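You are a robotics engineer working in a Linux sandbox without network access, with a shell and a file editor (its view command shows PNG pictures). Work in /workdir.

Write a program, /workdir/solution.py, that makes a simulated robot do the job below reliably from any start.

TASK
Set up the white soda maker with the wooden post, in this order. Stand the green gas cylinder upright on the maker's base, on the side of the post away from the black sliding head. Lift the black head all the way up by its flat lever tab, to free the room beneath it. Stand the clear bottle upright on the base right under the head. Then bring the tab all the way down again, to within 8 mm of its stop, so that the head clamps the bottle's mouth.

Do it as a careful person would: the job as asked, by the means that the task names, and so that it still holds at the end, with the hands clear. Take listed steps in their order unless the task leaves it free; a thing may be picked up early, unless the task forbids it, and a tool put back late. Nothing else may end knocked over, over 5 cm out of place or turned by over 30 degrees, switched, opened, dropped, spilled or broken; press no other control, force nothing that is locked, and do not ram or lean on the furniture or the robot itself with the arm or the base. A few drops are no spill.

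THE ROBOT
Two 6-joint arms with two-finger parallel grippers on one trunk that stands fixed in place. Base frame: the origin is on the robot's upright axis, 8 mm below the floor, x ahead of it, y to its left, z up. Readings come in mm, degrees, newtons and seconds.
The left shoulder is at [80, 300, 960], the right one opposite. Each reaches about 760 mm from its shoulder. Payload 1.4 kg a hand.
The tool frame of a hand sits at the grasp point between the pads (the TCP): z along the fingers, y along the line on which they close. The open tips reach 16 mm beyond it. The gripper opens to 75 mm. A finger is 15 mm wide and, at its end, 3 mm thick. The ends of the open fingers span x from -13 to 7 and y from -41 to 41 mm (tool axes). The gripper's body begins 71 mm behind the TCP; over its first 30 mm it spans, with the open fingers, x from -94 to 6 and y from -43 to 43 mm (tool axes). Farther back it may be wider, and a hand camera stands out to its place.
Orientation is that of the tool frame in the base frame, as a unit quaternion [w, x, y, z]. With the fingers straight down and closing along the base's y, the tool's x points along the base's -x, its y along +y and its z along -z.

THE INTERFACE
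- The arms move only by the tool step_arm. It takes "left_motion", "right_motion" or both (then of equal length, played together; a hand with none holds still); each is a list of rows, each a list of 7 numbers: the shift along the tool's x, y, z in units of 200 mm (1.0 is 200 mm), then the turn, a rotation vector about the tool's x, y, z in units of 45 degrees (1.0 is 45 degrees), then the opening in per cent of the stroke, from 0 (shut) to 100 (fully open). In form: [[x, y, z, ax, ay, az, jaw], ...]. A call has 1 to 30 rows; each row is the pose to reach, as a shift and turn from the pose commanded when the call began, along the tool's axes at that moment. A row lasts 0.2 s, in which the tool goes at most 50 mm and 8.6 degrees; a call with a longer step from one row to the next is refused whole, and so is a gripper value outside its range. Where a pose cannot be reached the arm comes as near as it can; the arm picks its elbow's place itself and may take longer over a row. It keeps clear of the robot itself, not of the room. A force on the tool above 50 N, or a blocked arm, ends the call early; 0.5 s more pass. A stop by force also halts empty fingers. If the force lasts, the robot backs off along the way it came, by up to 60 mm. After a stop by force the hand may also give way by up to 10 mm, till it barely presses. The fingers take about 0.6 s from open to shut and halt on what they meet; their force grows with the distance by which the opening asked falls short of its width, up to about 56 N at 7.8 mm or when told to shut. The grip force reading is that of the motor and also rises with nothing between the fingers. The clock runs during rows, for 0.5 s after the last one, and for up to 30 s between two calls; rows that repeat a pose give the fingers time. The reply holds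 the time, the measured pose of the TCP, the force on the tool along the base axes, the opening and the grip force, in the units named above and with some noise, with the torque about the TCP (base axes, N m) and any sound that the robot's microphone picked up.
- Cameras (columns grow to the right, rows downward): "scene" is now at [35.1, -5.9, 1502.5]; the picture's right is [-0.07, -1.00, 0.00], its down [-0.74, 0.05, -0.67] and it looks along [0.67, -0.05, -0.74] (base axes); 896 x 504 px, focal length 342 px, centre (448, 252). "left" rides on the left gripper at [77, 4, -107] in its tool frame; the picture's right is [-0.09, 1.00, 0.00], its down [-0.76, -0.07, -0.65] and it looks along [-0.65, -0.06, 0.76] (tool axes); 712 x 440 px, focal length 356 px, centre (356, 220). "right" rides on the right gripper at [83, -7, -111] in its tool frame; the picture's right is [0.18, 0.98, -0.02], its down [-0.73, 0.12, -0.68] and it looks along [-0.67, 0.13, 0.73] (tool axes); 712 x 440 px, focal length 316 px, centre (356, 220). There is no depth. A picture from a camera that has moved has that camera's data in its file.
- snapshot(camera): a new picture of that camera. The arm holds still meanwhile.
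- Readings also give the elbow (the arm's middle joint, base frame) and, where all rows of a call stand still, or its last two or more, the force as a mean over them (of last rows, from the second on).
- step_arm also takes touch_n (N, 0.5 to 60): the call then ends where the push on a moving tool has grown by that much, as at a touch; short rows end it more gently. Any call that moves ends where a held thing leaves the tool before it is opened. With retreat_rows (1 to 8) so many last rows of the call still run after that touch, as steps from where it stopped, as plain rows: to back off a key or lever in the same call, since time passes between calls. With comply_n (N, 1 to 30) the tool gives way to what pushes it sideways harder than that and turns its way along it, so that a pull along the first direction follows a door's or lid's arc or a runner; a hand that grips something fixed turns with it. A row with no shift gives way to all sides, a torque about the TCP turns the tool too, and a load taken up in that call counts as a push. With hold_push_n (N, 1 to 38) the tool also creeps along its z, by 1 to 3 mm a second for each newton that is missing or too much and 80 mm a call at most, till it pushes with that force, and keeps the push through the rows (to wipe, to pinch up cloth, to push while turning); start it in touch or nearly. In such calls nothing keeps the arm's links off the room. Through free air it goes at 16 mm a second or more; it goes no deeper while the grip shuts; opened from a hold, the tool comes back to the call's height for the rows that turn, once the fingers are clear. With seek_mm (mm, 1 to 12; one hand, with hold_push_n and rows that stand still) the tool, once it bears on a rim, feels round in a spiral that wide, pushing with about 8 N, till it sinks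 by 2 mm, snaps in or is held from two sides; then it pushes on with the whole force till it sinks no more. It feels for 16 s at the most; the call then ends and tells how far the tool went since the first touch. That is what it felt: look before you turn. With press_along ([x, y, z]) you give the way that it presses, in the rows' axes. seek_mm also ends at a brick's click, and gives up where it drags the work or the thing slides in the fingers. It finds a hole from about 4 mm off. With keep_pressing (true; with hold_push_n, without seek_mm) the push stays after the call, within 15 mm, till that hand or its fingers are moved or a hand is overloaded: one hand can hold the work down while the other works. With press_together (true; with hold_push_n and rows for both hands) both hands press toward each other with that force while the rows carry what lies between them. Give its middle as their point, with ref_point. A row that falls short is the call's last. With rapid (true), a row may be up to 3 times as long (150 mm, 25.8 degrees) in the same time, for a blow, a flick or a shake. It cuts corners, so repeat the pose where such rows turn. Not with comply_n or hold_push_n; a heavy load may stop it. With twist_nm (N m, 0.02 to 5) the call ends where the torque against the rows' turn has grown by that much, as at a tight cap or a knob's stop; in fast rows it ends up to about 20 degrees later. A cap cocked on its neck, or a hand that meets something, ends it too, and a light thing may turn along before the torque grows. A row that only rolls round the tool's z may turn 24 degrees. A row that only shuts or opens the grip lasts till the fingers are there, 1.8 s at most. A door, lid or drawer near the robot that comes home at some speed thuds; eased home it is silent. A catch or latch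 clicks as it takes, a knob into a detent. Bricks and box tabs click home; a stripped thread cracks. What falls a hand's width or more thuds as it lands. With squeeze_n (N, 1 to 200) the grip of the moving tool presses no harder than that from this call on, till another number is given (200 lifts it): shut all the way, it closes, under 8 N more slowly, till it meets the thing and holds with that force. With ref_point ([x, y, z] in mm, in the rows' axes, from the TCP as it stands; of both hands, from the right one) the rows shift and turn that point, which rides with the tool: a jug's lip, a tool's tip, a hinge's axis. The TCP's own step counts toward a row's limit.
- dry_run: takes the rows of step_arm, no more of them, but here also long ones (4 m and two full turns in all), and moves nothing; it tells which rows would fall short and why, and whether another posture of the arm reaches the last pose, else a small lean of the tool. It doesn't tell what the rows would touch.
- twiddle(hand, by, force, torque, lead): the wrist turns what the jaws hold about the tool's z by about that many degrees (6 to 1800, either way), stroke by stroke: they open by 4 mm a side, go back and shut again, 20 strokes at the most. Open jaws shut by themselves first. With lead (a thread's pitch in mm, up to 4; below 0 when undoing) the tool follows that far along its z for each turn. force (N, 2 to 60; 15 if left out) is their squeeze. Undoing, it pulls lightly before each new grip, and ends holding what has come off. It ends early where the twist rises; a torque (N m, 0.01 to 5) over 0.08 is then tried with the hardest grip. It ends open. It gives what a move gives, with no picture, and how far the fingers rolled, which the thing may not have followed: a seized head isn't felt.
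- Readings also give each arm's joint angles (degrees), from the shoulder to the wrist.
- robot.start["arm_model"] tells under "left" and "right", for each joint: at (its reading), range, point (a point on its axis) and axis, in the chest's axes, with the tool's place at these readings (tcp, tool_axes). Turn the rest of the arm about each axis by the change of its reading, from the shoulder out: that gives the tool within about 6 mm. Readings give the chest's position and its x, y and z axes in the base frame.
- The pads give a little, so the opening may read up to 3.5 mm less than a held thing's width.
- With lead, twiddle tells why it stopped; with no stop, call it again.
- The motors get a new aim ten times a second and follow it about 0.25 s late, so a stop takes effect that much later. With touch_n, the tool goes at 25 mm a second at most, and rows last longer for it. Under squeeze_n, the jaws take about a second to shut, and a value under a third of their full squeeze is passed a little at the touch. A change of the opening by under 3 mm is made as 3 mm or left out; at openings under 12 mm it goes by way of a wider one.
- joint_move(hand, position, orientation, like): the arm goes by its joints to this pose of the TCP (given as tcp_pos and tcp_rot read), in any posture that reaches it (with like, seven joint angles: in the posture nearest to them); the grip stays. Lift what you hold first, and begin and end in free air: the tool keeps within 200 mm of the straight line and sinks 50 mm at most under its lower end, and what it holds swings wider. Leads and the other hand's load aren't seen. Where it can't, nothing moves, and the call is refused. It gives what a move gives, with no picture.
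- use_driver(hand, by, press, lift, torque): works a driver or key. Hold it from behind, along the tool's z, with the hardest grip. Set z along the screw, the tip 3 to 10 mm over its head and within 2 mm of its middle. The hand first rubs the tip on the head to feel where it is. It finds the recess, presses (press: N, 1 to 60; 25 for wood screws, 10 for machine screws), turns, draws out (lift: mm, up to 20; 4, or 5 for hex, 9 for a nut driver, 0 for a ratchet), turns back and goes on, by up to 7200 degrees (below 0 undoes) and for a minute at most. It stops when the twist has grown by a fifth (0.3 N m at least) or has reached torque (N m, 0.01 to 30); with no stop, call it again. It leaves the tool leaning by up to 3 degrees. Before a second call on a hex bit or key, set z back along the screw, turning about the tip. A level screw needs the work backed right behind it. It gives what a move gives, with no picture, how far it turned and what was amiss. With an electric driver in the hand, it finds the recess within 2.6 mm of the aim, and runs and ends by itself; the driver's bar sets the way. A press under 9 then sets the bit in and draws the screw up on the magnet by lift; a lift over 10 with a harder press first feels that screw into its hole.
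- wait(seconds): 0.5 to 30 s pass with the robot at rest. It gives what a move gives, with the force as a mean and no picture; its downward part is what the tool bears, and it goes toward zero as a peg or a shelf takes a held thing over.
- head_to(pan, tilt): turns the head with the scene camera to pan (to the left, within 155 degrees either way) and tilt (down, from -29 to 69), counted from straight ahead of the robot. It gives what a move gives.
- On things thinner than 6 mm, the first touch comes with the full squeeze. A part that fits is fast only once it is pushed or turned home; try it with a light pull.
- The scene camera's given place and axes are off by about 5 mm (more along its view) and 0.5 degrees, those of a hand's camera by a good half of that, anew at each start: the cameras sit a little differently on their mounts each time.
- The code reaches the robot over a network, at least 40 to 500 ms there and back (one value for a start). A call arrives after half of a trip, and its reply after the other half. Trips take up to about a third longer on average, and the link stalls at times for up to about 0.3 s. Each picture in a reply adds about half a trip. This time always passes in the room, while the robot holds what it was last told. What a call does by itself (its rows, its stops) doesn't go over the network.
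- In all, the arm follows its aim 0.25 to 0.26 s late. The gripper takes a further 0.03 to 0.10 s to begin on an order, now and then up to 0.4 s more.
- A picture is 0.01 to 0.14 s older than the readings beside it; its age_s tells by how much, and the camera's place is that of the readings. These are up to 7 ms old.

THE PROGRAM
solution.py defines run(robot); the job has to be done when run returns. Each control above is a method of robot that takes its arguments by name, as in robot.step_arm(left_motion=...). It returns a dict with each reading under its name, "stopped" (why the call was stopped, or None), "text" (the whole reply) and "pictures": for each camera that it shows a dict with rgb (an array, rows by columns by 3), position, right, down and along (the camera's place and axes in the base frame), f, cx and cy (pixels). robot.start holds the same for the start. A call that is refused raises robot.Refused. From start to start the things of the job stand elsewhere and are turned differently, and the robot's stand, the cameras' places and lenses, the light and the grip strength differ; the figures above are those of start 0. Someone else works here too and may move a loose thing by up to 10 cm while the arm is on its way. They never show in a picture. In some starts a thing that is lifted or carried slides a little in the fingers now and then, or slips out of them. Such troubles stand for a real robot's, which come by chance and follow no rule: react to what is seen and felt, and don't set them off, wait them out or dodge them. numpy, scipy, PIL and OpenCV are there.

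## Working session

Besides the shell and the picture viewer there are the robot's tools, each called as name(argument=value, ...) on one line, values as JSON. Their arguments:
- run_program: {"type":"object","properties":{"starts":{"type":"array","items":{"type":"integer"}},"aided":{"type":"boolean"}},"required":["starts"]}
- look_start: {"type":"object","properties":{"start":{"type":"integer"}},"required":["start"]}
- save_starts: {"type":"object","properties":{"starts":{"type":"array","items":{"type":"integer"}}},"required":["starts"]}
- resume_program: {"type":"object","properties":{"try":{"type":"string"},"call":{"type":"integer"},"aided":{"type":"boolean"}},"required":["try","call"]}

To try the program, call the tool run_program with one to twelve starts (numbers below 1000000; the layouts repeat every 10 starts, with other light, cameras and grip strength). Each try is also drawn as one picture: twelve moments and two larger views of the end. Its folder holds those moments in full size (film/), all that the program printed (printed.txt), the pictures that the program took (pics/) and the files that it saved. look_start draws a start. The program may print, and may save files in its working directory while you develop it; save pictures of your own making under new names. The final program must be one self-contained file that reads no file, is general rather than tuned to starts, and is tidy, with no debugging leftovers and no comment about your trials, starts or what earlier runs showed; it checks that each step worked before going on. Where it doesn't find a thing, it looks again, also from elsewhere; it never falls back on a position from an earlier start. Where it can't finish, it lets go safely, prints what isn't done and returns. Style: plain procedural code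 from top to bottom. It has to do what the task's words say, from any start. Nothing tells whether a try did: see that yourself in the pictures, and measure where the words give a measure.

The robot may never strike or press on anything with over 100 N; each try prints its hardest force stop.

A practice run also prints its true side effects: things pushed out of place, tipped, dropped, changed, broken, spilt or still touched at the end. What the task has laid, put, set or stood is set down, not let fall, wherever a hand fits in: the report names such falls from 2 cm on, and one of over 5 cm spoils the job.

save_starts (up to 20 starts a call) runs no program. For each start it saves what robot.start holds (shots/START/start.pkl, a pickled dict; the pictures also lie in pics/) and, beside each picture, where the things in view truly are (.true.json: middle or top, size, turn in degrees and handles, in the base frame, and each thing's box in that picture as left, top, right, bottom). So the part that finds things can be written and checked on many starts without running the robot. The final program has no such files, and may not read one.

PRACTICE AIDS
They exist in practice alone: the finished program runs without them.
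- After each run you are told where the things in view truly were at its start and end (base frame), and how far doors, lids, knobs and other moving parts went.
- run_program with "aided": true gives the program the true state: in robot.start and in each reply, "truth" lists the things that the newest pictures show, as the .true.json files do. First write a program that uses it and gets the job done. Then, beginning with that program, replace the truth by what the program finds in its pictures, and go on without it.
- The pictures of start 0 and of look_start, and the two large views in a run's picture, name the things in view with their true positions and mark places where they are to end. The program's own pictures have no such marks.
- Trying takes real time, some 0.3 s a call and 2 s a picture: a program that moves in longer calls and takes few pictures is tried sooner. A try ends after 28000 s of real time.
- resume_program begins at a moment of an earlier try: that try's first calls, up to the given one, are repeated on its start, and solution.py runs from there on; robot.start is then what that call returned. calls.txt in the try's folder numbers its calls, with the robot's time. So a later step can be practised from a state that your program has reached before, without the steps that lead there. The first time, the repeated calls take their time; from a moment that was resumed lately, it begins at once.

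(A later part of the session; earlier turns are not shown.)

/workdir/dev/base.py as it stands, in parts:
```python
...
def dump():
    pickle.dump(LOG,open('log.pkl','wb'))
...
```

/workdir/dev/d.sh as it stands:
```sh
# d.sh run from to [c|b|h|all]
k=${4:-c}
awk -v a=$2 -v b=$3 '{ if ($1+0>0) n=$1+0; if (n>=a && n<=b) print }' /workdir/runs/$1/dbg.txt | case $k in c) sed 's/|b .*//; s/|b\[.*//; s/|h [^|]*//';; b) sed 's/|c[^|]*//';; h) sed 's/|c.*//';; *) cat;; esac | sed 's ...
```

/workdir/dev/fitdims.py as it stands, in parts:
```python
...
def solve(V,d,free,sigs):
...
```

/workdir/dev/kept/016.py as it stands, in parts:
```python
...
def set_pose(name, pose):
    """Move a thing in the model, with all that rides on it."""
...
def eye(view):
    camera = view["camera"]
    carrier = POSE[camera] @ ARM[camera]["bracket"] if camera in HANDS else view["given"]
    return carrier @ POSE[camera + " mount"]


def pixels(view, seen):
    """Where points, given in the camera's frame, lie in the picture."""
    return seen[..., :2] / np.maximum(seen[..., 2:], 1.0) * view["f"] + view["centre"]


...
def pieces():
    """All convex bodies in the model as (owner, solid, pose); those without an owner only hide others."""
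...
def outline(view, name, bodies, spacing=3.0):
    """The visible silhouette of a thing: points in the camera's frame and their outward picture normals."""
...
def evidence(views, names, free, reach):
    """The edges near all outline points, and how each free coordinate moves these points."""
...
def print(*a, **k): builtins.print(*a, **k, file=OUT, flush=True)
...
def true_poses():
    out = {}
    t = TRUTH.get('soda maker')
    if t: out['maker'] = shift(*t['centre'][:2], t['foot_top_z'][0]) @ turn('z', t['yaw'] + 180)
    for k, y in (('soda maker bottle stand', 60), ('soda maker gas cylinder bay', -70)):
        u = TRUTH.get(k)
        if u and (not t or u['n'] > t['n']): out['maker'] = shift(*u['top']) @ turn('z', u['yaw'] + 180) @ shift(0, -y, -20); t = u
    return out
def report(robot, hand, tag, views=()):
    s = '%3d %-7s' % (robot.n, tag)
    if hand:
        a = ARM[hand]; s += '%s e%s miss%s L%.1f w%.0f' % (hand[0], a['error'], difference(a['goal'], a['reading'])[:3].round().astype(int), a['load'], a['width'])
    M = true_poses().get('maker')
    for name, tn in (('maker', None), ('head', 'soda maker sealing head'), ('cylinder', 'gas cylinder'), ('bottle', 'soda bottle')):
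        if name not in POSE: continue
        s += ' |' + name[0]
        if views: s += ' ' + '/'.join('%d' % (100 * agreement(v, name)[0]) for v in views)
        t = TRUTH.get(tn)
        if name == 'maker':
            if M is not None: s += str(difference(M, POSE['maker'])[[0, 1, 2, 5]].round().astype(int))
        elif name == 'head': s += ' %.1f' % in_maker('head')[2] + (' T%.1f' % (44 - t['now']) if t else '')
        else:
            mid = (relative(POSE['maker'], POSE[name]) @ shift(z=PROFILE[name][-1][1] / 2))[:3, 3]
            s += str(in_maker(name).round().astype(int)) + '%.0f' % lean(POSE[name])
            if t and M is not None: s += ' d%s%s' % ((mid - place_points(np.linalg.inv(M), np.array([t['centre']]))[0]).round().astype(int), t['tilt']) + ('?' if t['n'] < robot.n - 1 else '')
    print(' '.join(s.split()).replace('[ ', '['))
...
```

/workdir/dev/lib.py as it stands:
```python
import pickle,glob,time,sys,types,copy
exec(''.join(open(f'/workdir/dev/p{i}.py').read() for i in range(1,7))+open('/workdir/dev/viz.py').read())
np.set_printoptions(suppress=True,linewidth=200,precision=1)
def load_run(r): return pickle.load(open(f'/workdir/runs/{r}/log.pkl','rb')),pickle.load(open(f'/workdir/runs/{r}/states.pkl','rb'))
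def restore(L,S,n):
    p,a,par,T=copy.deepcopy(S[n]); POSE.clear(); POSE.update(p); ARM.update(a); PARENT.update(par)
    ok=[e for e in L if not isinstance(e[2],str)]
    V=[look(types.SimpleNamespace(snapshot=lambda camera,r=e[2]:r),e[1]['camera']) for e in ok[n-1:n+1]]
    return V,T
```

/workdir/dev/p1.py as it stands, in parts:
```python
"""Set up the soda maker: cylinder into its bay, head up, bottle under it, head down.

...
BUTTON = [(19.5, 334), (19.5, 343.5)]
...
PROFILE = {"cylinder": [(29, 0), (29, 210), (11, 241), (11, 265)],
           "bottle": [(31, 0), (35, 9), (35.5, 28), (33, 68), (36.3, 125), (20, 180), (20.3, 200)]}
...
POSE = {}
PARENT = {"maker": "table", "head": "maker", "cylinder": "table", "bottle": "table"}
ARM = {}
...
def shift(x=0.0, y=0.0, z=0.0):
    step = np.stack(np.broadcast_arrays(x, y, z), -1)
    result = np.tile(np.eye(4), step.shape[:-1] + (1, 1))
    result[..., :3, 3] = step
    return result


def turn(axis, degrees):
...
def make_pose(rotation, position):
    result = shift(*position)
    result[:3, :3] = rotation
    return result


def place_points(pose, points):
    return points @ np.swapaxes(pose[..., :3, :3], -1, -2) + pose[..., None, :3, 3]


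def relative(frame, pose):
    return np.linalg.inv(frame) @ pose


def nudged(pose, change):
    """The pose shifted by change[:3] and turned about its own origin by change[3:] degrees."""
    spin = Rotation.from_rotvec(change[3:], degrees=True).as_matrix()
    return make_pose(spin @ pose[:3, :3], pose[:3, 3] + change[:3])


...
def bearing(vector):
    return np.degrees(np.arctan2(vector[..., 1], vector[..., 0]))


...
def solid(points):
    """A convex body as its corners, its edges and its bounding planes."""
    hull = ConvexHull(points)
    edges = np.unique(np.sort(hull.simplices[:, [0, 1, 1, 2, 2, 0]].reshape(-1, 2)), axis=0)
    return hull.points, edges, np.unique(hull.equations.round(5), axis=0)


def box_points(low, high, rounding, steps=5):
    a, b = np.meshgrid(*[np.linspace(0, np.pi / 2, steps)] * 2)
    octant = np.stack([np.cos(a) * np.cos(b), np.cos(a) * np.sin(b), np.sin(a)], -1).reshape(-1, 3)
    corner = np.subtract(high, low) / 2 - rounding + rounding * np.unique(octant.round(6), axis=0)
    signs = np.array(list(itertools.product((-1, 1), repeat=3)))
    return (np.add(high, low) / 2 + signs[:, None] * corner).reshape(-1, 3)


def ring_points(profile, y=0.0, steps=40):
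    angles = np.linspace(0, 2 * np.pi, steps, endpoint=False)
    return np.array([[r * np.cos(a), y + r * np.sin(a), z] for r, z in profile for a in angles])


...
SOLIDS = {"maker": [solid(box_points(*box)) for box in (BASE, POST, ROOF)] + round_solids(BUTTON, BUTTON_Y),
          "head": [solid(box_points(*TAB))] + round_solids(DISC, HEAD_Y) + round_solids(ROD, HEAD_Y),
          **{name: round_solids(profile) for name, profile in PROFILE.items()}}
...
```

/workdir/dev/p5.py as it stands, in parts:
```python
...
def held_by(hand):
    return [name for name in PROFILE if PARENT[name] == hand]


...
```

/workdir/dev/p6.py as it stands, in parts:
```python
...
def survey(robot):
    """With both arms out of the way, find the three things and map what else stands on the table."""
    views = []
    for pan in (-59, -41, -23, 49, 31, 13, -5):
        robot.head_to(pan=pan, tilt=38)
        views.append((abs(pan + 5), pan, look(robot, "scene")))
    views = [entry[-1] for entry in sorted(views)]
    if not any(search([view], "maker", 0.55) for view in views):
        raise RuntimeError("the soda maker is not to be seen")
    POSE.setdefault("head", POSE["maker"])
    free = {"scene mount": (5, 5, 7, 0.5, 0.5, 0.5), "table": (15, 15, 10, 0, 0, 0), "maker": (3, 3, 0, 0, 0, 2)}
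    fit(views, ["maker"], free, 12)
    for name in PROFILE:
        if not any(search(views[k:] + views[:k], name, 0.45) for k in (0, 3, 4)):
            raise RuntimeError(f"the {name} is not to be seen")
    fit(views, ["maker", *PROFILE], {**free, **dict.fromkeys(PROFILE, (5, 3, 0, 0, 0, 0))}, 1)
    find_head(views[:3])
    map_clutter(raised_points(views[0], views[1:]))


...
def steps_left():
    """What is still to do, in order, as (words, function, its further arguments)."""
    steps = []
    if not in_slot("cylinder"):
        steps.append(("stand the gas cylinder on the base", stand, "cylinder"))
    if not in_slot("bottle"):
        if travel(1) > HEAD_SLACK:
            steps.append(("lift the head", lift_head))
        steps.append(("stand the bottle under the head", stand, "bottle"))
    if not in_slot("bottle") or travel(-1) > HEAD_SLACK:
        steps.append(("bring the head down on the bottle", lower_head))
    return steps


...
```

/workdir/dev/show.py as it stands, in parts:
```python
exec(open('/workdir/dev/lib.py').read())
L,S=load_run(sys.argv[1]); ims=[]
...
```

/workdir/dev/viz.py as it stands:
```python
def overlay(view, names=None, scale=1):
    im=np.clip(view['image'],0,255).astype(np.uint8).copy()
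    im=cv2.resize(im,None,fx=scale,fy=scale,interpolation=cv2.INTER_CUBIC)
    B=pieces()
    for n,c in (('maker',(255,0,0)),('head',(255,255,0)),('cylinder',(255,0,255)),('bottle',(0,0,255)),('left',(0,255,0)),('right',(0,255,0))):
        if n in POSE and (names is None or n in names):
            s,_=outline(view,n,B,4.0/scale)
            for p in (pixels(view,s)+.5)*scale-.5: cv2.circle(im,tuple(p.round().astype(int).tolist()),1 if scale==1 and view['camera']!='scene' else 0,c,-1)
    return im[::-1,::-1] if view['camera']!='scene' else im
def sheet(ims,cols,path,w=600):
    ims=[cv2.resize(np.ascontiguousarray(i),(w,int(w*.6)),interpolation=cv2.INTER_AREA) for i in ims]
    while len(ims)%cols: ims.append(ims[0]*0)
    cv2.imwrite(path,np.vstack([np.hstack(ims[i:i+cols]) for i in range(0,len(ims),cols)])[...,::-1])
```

```bash
cd /workdir; f() { sed 's/e\[[^]]*\]//; s/|m [^|]*//; s/|h [^|]*//' | grep -v way_to | cut -c1-130; }; bash dev/d.sh 016_start6 105 300 b | f;  echo; bash dev/d.sh 016_start7 150 330 b | f | grep -v "thrust\|plan_push"
```

```text
105 obs r  miss[-1 -1 0] L0.0 w0 |b 71/0[-159 172 0]0 d[1 3 0]0
108 obs r  miss[-1 -1 0] L0.0 w0 |b 70/45[-159 171 0]0 d[1 1 0]0
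114 obs l  miss[-1 -1 1] L0.0 w0 |b 72/0[-161 169 0]0 d[-1 0 0]0
119 thrust l 6 [ -0.9 119.5 226.3] r -8 [-49.9 60.4 21.3]
121 thrust l 9 [ 0 119.5 226.5] r -8 [-49.8 60.6 21.4]
123 thrust l 12 [ 0.4 118.5 227.5] r -12 [-49.8 60.4 21.3]
125 thrust l 15 [ 0.5 118.4 227.8] r -16 [-49.8 60.4 21.4]
127 thrust l 18 [ 0.3 118.3 227.4] r -21 [-49.7 60.5 21.3]
129 thrust l 21 [ -0.2 120.5 235.7] r -25 [-50.6 60.4 21.1]
131 thrust l 21 [ -0.7 119.2 244 ] r -25 [-51.2 60.6 21.4]
133 thrust l 21 [ -0.7 120.1 254.2] r -25 [-52.2 60.8 21.1]
135 thrust l 21 [ 0.1 119.9 261.3] r -25 [-52.8 60.9 21.1]
137 thrust l 24 [ -0.1 119 270.2] r -29 [-53.4 61.2 21.1]
139 thrust l 24 [ 2.2 119.3 269.8] r -29 [-53 61.2 21 ]
141 thrust l 24 [ 1.9 118.8 270.2] r -29 [-53 61.2 20.9]
150 obs l  miss[0 1 0] L0.0 w0 |b 64/98[-155 172 0]0 d[0 2 0]0
== stand bottle 275.6
 plan_stand 1.65 [191 -16 -29 -15 6]
 plan_stand 0.08 [191 -7 10 -9 10]
156 obs r  miss[1 -3 -3] L0.0 w0 |b 62/69[-153 171 0]0 d[2 1 0]0
 plan_stand 0.08 [191 -7 3 -9 12]
159 obs r  miss[-1 -1 -1] L0.0 w75 |b 69/52[-153 175 0]0 d[2 5 0]0
162 obs r  miss[0 -1 -1] L0.0 w75 |b 64/72[-153 173 0]0 d[2 3 0]0
165 obs r  miss[-1 0 0] L0.0 w75 |b 28/78[-157 171 0]0 d[-2 1 0]0
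169 heave [ 8 20] True L0.8 z200 F [1.5, 1.7, -4.4]
171 obs r  miss[0 2 -3] L0.8 w41 |b 84/82[-156 172 6]1 d[-3 1 -4]0
175 obs r  miss[1 1 -1] L0.8 w41 |b 0/82[-120 89 35]1 d[-1 2 0]1
183 obs r  miss[0 1 -1] L0.8 w41 |b 0/71[-72 74 30]1 d[-3 1 1]1
192 obs r  miss[0 1 1] L0.8 w41 |b 0/83[-7 60 18]2 d[-7 -1 -3]0
199 obs r  miss[-1 0 -3] L0.0 w60 |b 63/58[8 61 20]0 d[-1 -1 0]0
 plan_push 0.65 [ -6 123 -4 -42 -97]
 plan_push 0.16 [ -8 124 -1 -11 -91]
== poise ('right', 'lower') 341.8
201 obs r  miss[-1 0 -3] L0.0 w60 |b 67/59[9 60 20]0 d[1 -1 0]0
 plan_push 0.16 [ -7 124 -0 -10 -90]
204 obs r  miss[-2 -2 -2] L0.0 w0 |b 56/62[9 62 20]0 d[0 0 0]0
208 obs r  miss[0 0 -1] L0.0 w0 |b 60/61[11 60 20]0 d[3 -1 0]0
211 obs r  miss[0 1 0] L0.0 w0 |b 54/80[10 60 20]0 d[2 -1 0]0
214 thrust r -6 [ -7.7 125.3 290.2]
216 thrust r -9 [ -7.8 125.4 289.7]
218 thrust r -12 [ -7.7 125.1 289.8]
220 thrust r -15 [ -7.7 125.2 289.6]
222 thrust r -18 [ -7.7 125 276 ]
224 thrust r -18 [ -7.8 125.1 257.3]
226 thrust r -18 [ -7.8 125.3 247.1]
228 thrust r -18 [ -7.8 125.6 246.8]
230 thrust r -18 [ -7.8 125.7 246.9]
234 obs r  miss[2 2 -5] L0.0 w0 |b 58/61[8 63 20]0 d[0 1 0]0
 plan_push 0.26 [ -9 119 -23 -10 86]
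 plan_push 0.08 [-50 63 53 7 -90]
 plan_push 0.11 [ -8 119 -8 -9 -89]
 plan_push 0.12 [-50 95 34 -26 90]
== poise ('right', 'lift') 433.0
236 obs r  miss[2 2 -5] L0.0 w0 |b 57/63[8 63 20]0 d[0 1 0]0
 plan_push 0.11 [ -8 117 -9 -8 -88]
239 obs r  miss[1 0 -2] L0.0 w0 |b 65/69[7 62 20]0 d[-1 1 0]0
245 obs r  miss[0 -1 0] L0.0 w0 |b 64/63[10 63 20]0 d[1 2 0]0
251 obs r  miss[-1 -1 0] L0.0 w0 |b 53/75[5 61 20]0 d[-3 0 0]0
== poise ('left', 'steady') 456.8
256 obs l  miss[1 2 -3] L0.0 w0 |b 63/70[8 60 20]0 d[-1 -1 0]0
 plan_push 4.84 [-41 95 17 -34 90]
259 obs l  miss[-16 6 4] L0.0 w0 |b 64/55[11 60 20]0 d[2 -2 0]0
268 obs l  miss[-60 50 -2] L0.0 w0 |b 63/50[10 60 20]0 d[2 -1 0]0
277 obs l  miss[-101 91 -5] L0.0 w0 |b 64/57[11 61 20]0 d[2 -1 0]0
288 obs r  miss[-1 -1 0] L0.0 w0 |b 58/75[5 61 20]0 d[-4 -1 0]0
292 STOPPED stopped in row 28 (left hand): the force on the tool passed its limit at 58 N (the readings are from after the stop); 
Could not lift the head: stopped in row 28 (left hand): the force on the tool passed its limit at 58 N (the readings are from afte
 exception occurred:

Traceback (most recent call last):
 File "solution.py", line 1270, in run
 _run(spy)
 ~~~~^^^^^
 File "solution.py", line 1184, in run
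 let_go(robot, hand)
 ~~~~~~^^^^^^^^^^^^^
 File "solution.py", line 1163, in let_go
 put_away(robot, hand)
 ~~~~~~~~^^^^^^^^^^^^^
 File "solution.py", line 946, in put_away
 raise RuntimeError(f"the {hand} hand has no clear way")
RuntimeError: the left hand has no clear way


153 obs l  miss[-1 0 -2] L0.0 w0 |b 66/57[-157 164 0]0 d[2 3 0]0
== stand bottle 250.9
 plan_stand 0.42 [191 -17 -41 -57 18]
 plan_stand 0.10 [191 -8 0 -8 13]
159 obs r  miss[1 -1 -1] L0.0 w0 |b 69/72[-160 164 0]0 d[-1 3 0]0
 plan_stand 0.10 [191 -7 -1 -9 12]
162 obs r  miss[1 0 0] L0.0 w74 |b 67/55[-155 164 0]0 d[3 3 0]0
165 obs r  miss[0 -1 0] L0.0 w74 |b 67/84[-157 163 0]0 d[2 3 0]0
168 obs r  miss[-1 -1 -1] L0.0 w74 |b 56/85[-160 162 0]0 d[-1 1 0]0
172 heave [ 8 20] True L0.8 z201 F [-0.7, -0.4, -4.4]
174 obs r  miss[1 -1 -1] L0.8 w40 |b 69/89[-165 162 15]2 d[-4 2 3]0
178 obs r  miss[0 0 -1] L0.8 w40 |b 52/87[-122 86 32]1 d[-3 2 2]2
186 obs r  miss[2 -1 1] L0.8 w40 |b 82/85[-71 72 32]1 d[-4 1 3]2
195 obs r  miss[0 0 3] L0.8 w40 |b 45/91[-5 62 22]1 d[-7 2 1]3
202 obs r  miss[2 0 -5] L0.0 w60 |b 44/58[8 59 20]0 d[-7 1 0]0
== stand bottle 307.2
 plan_stand 0.18 [191 -19 -39 -25 7]
 plan_stand 0.17 [191 -13 -15 -14 19]
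204 obs r  miss[2 0 -5] L0.0 w60 |b 66/79[15 57 20]0 d[-1 -1 0]0
 plan_stand 0.21 [191 -16 -16 -17 20]
207 obs r  miss[1 -2 -1] L0.0 w75 |b 64/91[15 57 20]0 d[0 -1 0]0
210 obs r  miss[-1 0 0] L0.0 w75 |b 60/84[14 58 20]0 d[-1 0 0]0
214 obs r  miss[0 0 1] L0.0 w75 |b 11/78[13 61 20]0 d[-2 3 0]0
219 heave [ 8 20] True L0.8 z218 F [-2.0, -0.9, -2.5]
221 obs r  miss[0 3 1] L0.8 w41 |b 0/90[1 67 30]4 d[-9 5 1]1
222 STOPPED stopped in row 6 (right hand): the held thing left the tool; the commanded pose is now the measured one
Could not stand the bottle under the head: stopped in row 6 (right hand): the held thing left the tool; the commanded pose is now 
243 survey |m[2 0 3 1] |b[0 76 20]0 d[0 2 0]0
== stand bottle 354.7
 plan_stand 0.14 [191 -18 -38 -25 11]
 plan_stand 0.12 [191 -9 -10 -11 12]
247 obs r  miss[1 -2 -4] L0.0 w60 |b 73/51[-1 77 20]0 d[1 3 0]0
 plan_stand 0.12 [191 -10 -12 -13 14]
250 obs r  miss[-2 -1 0] L0.0 w75 |b 54/73[0 76 20]0 d[1 2 0]0
253 obs r  miss[0 -1 2] L0.0 w75 |b 49/80[-1 76 20]0 d[1 2 0]0
257 obs r  miss[1 0 1] L0.0 w75 |b 0/82[-3 77 20]0 d[-2 3 0]0
261 heave [ 8 20] True L0.8 z221 F [1.8, 1.9, -3.7]
263 obs r  miss[1 0 -1] L0.8 w39 |b 5/89[-17 76 28]4 d[-8 2 0]1
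267 obs r  miss[3 -2 2] L0.8 w39 |b 97/87[-112 92 38]1 d[-3 1 2]4
276 obs r  miss[-1 0 2] L0.8 w39 |b 0/89[-72 78 31]1 d[-3 0 2]2
285 obs r  miss[1 0 2] L0.8 w39 |b 0/91[-5 61 21]1 d[-8 1 0]3
292 obs r  miss[1 0 -4] L0.0 w60 |b 47/46[7 59 20]0 d[-7 1 0]0
== poise ('right', 'lower') 416.8
294 obs r  miss[1 0 -4] L0.0 w60 |b 69/81[14 57 20]0 d[-1 -1 0]0
297 obs r  miss[2 0 -2] L0.0 w0 |b 70/72[14 55 20]0 d[0 -2 0]0
300 obs r  miss[0 -1 2] L0.0 w0 |b 61/85[15 55 20]0 d[1 -3 0]0
304 obs r  miss[1 1 1] L0.0 w0 |b 63/89[13 57 20]0 d[-2 -1 0]0
327 obs r  miss[1 -1 -4] L0.0 w0 |b 72/75[12 55 20]0 d[-2 -2 0]0
```

```bash
cd /workdir; export OMP_NUM_THREADS=1 OPENBLAS_NUM_THREADS=1; cat > dev/cal.py <<'P'
exec(open('/workdir/dev/lib.py').read())
P0=dict(bx=70,by=115,bz=20,br=9,px0=-48,px1=48,py0=-27.5,py1=3.5,pr=7,rx0=-49.5,rx1=49.5,ry0=-110,ry1=99,rz0=295,rz1=335,rr=13,
  tx=23,ty=134,tz0=228,tz1=240,dr=25,dz0=222,dz1=246,dy=60,rod=8,
  cf=28,c1=29,cz1=205,c2=22,cz2=223,c3=11,cz3=241,c4=11.2,cz4=265,
  f0=31,f1=35,f2=35.5,f3=33,f4=36.3,z4=122,f45=31,f5=20,z5=180,f6=20.3,z6=200,k1=0,fs=0)
try: P0.update(pickle.load(open('/tmp/cal.pkl','rb')))
except FileNotFoundError: pass
def shapes(p):
    g=types.SimpleNamespace(**p)
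    C=[(g.cf,0),(g.c1,4),(g.c1,g.cz1),(g.c2,g.cz2),(g.c3,g.cz3),(g.c4,g.cz4)]
    B=[(g.f0,0),(g.f1,9),(g.f2,28),(g.f3,68),(g.f4,g.z4),(g.f45,142),(g.f5,g.z5),(g.f6,g.z6)]
    return {'maker':[box_points((-g.bx,-g.by,0),(g.bx,g.by,g.bz),min(g.br,9.5)),box_points((g.px0,g.py0,10),(g.px1,g.py1,305),g.pr),box_points((g.rx0,g.ry0,g.rz0),(g.rx1,g.ry1,g.rz1),g.rr),ring_points(BUTTON,30)],
      'head':[box_points((-g.tx,80,g.tz0),(g.tx,g.ty,g.tz1),3),ring_points([(g.dr,g.dz0),(g.dr,g.dz1)],g.dy),ring_points([(g.rod,240),(g.rod,290)],g.dy)],
      'cylinder':[ring_points(C[:5]),ring_points(C[4:])],'bottle':[ring_points(B[:4]),ring_points(B[3:7]),ring_points(B[6:])]}
OBS=[]
for run in sys.argv[1:]:
    L,S=load_run(run); ns=sorted(S)
    for j,n in enumerate(ns):
        V,T=restore(L,S,n)
        if not all(k in T and T[k]['n']>=n-1 for k in('gas cylinder','soda bottle','soda maker sealing head')): continue
        h=V[1]['camera']; near=min(np.linalg.norm((POSE[h]-POSE[k])[:2,3]) for k in PROFILE)
        if near>130 and j%2: continue
        pts=[(T[k].get('top') or T[k]['centre'])[:2]+[y] for k,y in(('soda maker',0),('soda maker bottle stand',60),('soda maker gas cylinder bay',-70),('soda maker sealing head',79)) if k in T and T[k]['n']>=n-1]
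        if len(pts)<3: continue
        pts=np.array(pts); u=T['soda maker bottle stand']; yaw=u['yaw']+180
        sl=np.polyfit(pts[:,2],pts[:,:2],1)[0]; yaw+=np.clip((bearing(sl)-90-yaw+180)%360-180,-.6,.6)/2
        c=(pts[:,:2]-pts[:,2:]*[-np.sin(np.radians(yaw)),np.cos(np.radians(yaw))]).mean(0)
        X=POSE['maker']@np.linalg.inv(shift(*c,u['top'][2]-20)@turn('z',yaw))
        held=held_by(h)
        for k,tn in(('cylinder','gas cylinder'),('bottle','soda bottle')):
            H=PROFILE[k][-1][1]/2; c=(X@shift(*T[tn]['centre']))[:3,3]
            if k not in held: c[2]=POSE[k][2,3]+H
            POSE[k]=make_pose(POSE[k][:3,:3],c)@shift(z=-H)
        POSE['head']=POSE['maker']@shift(z=44-T['soda maker sealing head']['now'])
        OBS.append([V,copy.deepcopy(POSE),copy.deepcopy(ARM),h,{k:max(T[tn]['tilt'],.5)*(k in held) for k,tn in(('cylinder','gas cylinder'),('bottle','soda bottle'))},None])
print(len(OBS))
for k in PROFILE: PARENT[k]='table'
def pivot(name): return shift(*(POSE[name]@shift(z=PROFILE[name][-1][1]/2*1 if name in PROFILE else 0))[:3,3])
p=dict(P0); K=list(p)
for it in range(5):
    sh=shapes(p); SOLIDS.update({k:[solid(x) for x in v] for k,v in sh.items()}); dsh=[shapes({**p,k:p[k]+.2}) for k in K]
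    A=np.eye(len(K))/1.5**2; b=np.zeros(len(K)); Q=[]
    for o in OBS:
        V,ps,a,h,tilt,tot=o; POSE.update(ps); ARM.update(a)
        free={h:(5,5,5,2,2,2),h+' mount':(1,1,1,.2,.2,.2),'scene mount':(3,3,3,.2,.2,.2),'maker':(.3,.3,0,0,0,.2),'head':(0,0,.1,0,0,0),**{k:(.4,.4,.4*(t>0),2*t,2*t,0) for k,t in tilt.items()}}
        tot=np.zeros(6*len(free)) if tot is None else tot; rows=[]; B=pieces()
        for v in V:
            for name in [h,*SOLIDS]:
                ev=evidence([v],[name],free,12)
                if not ev: continue
                seen,nn=outline(v,name,B,2.5 if v['camera']=='scene' else 4.0); J=np.zeros((len(seen),len(K))); sp=pixels(v,seen)
                if name!=h:
                    X=relative(eye(v),POSE[name]); pl=np.c_[nn,-(nn*seen[:,:2]).sum(1)/seen[:,2]]*v['f']/seen[:,2:]
                    sup=lambda s:np.array([(pl@place_points(X,x).T).max(1) for x in s[name]])
                    s0=sup(sh); which=abs(s0).argmin(0)
                    for i,d in enumerate(dsh):
                        if any((x!=y).any() for x,y in zip(d[name],sh[name])):
                            # move of the nearest surface: use nearest corners along the tangent plane
                            for bi,(x,y) in enumerate(zip(sh[name],d[name])):
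                                m=which==bi
                                if not m.any() or (x==y).all(): continue
                                cx=place_points(X,x); dd=(y-x)@X[:3,:3].T; gap=pl[m]@cx.T; gap=(gap.max(1,keepdims=True)-gap)/np.linalg.norm(pl[m],axis=1)[:,None]
                                w=np.exp(-gap/.15)/(np.linalg.norm(cx-seen[m][:,None],axis=2)+1); J[m,i]=(w*(pl[m]@dd.T)).sum(1)/w.sum(1)/.2
                if v['camera']!='scene':
                    r=(sp-v['centre']); J[:,K.index('k1')]=(r*nn).sum(1)*(r**2).sum(1)/v['f']**2*.01; J[:,K.index('fs')]=(r*nn).sum(1)*.01
                e,off,st,bl=ev; rows.append((e,J,off-(J[:,-2:]@[p['k1'],p['fs']])[:,None],st,bl))
        e,J,off,st,bl=[np.concatenate(c) for c in zip(*rows)]; s=np.zeros(len(tot))
        for width in ((5,4,3,2,1.5,1.2) if it==0 else (2,1.5,1.2,1)):
            li=st**2*np.exp(-.5*((off-(e@s)[:,None])/bl[:,None]/width)**2); w=li/(6*(li.sum(1)+.03)*bl**2)[:,None]; W=w.sum(1); y=(w*off).sum(1)
            N=(e.T*W)@e+np.eye(len(s)); g=y@e-tot; s=np.linalg.solve(N,g)
        C=(J.T*W)@e; A+=(J.T*W)@J-C@np.linalg.solve(N,C.T); b+=y@J-C@s; Q.append((N,g,C,free,tot))
    d=np.linalg.solve(A,b)*1.4
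    for o,(N,g,C,free,tot) in zip(OBS,Q):
        s=np.linalg.solve(N,g-C.T@d); o[5]=tot+s; POSE.update(o[1])
        for (node,spread),part in zip(free.items(),s.reshape(-1,6)):
            fr=pivot(node); set_pose(node,fr@nudged(np.eye(4),part*spread)@relative(fr,POSE[node]))
        o[1]=dict(POSE)
    for k,x in zip(K,d): p[k]+=x
    print(it,'max step %.2f %s'%(abs(d).max(),K[abs(d).argmax()]),flush=True)
print(' '.join('%s=%.1f'%kv for kv in p.items())); pickle.dump(p,open('/tmp/cal.pkl','wb'))
P
time python3 dev/cal.py 015_start10 016_start6 016_start7 016_start8
```

```text
143
0 max step 4.68 cz2
1 max step 0.99 px1
2 max step 2.20 pr
3 max step 2.18 ry1
4 max step 1.64 ry1
bx=70.0 by=115.0 bz=20.1 br=10.6 px0=-45.1 px1=44.8 py0=-29.9 py1=4.8 pr=7.8 rx0=-50.2 rx1=49.8 ry0=-109.6 ry1=104.9 rz0=295.1 rz1=335.1 rr=14.2 tx=24.4 ty=133.7 tz0=228.6 tz1=239.7 dr=25.5 dz0=222.6 dz1=245.8 dy=60.1 rod=7.4 cf=26.7 c1=28.7 cz1=209.8 c2=23.9 cz2=218.1 c3=11.7 cz3=239.9 c4=10.5 cz4=265.3 f0=32.9 f1=36.1 f2=36.2 f3=35.7 f4=36.7 z4=126.2 f45=31.9 f5=20.8 z5=181.6 f6=20.9 z6=200.4 k1=0.1 fs=-0.0
real	1m38.281s
user	1m35.898s
sys	0m1.521s
```

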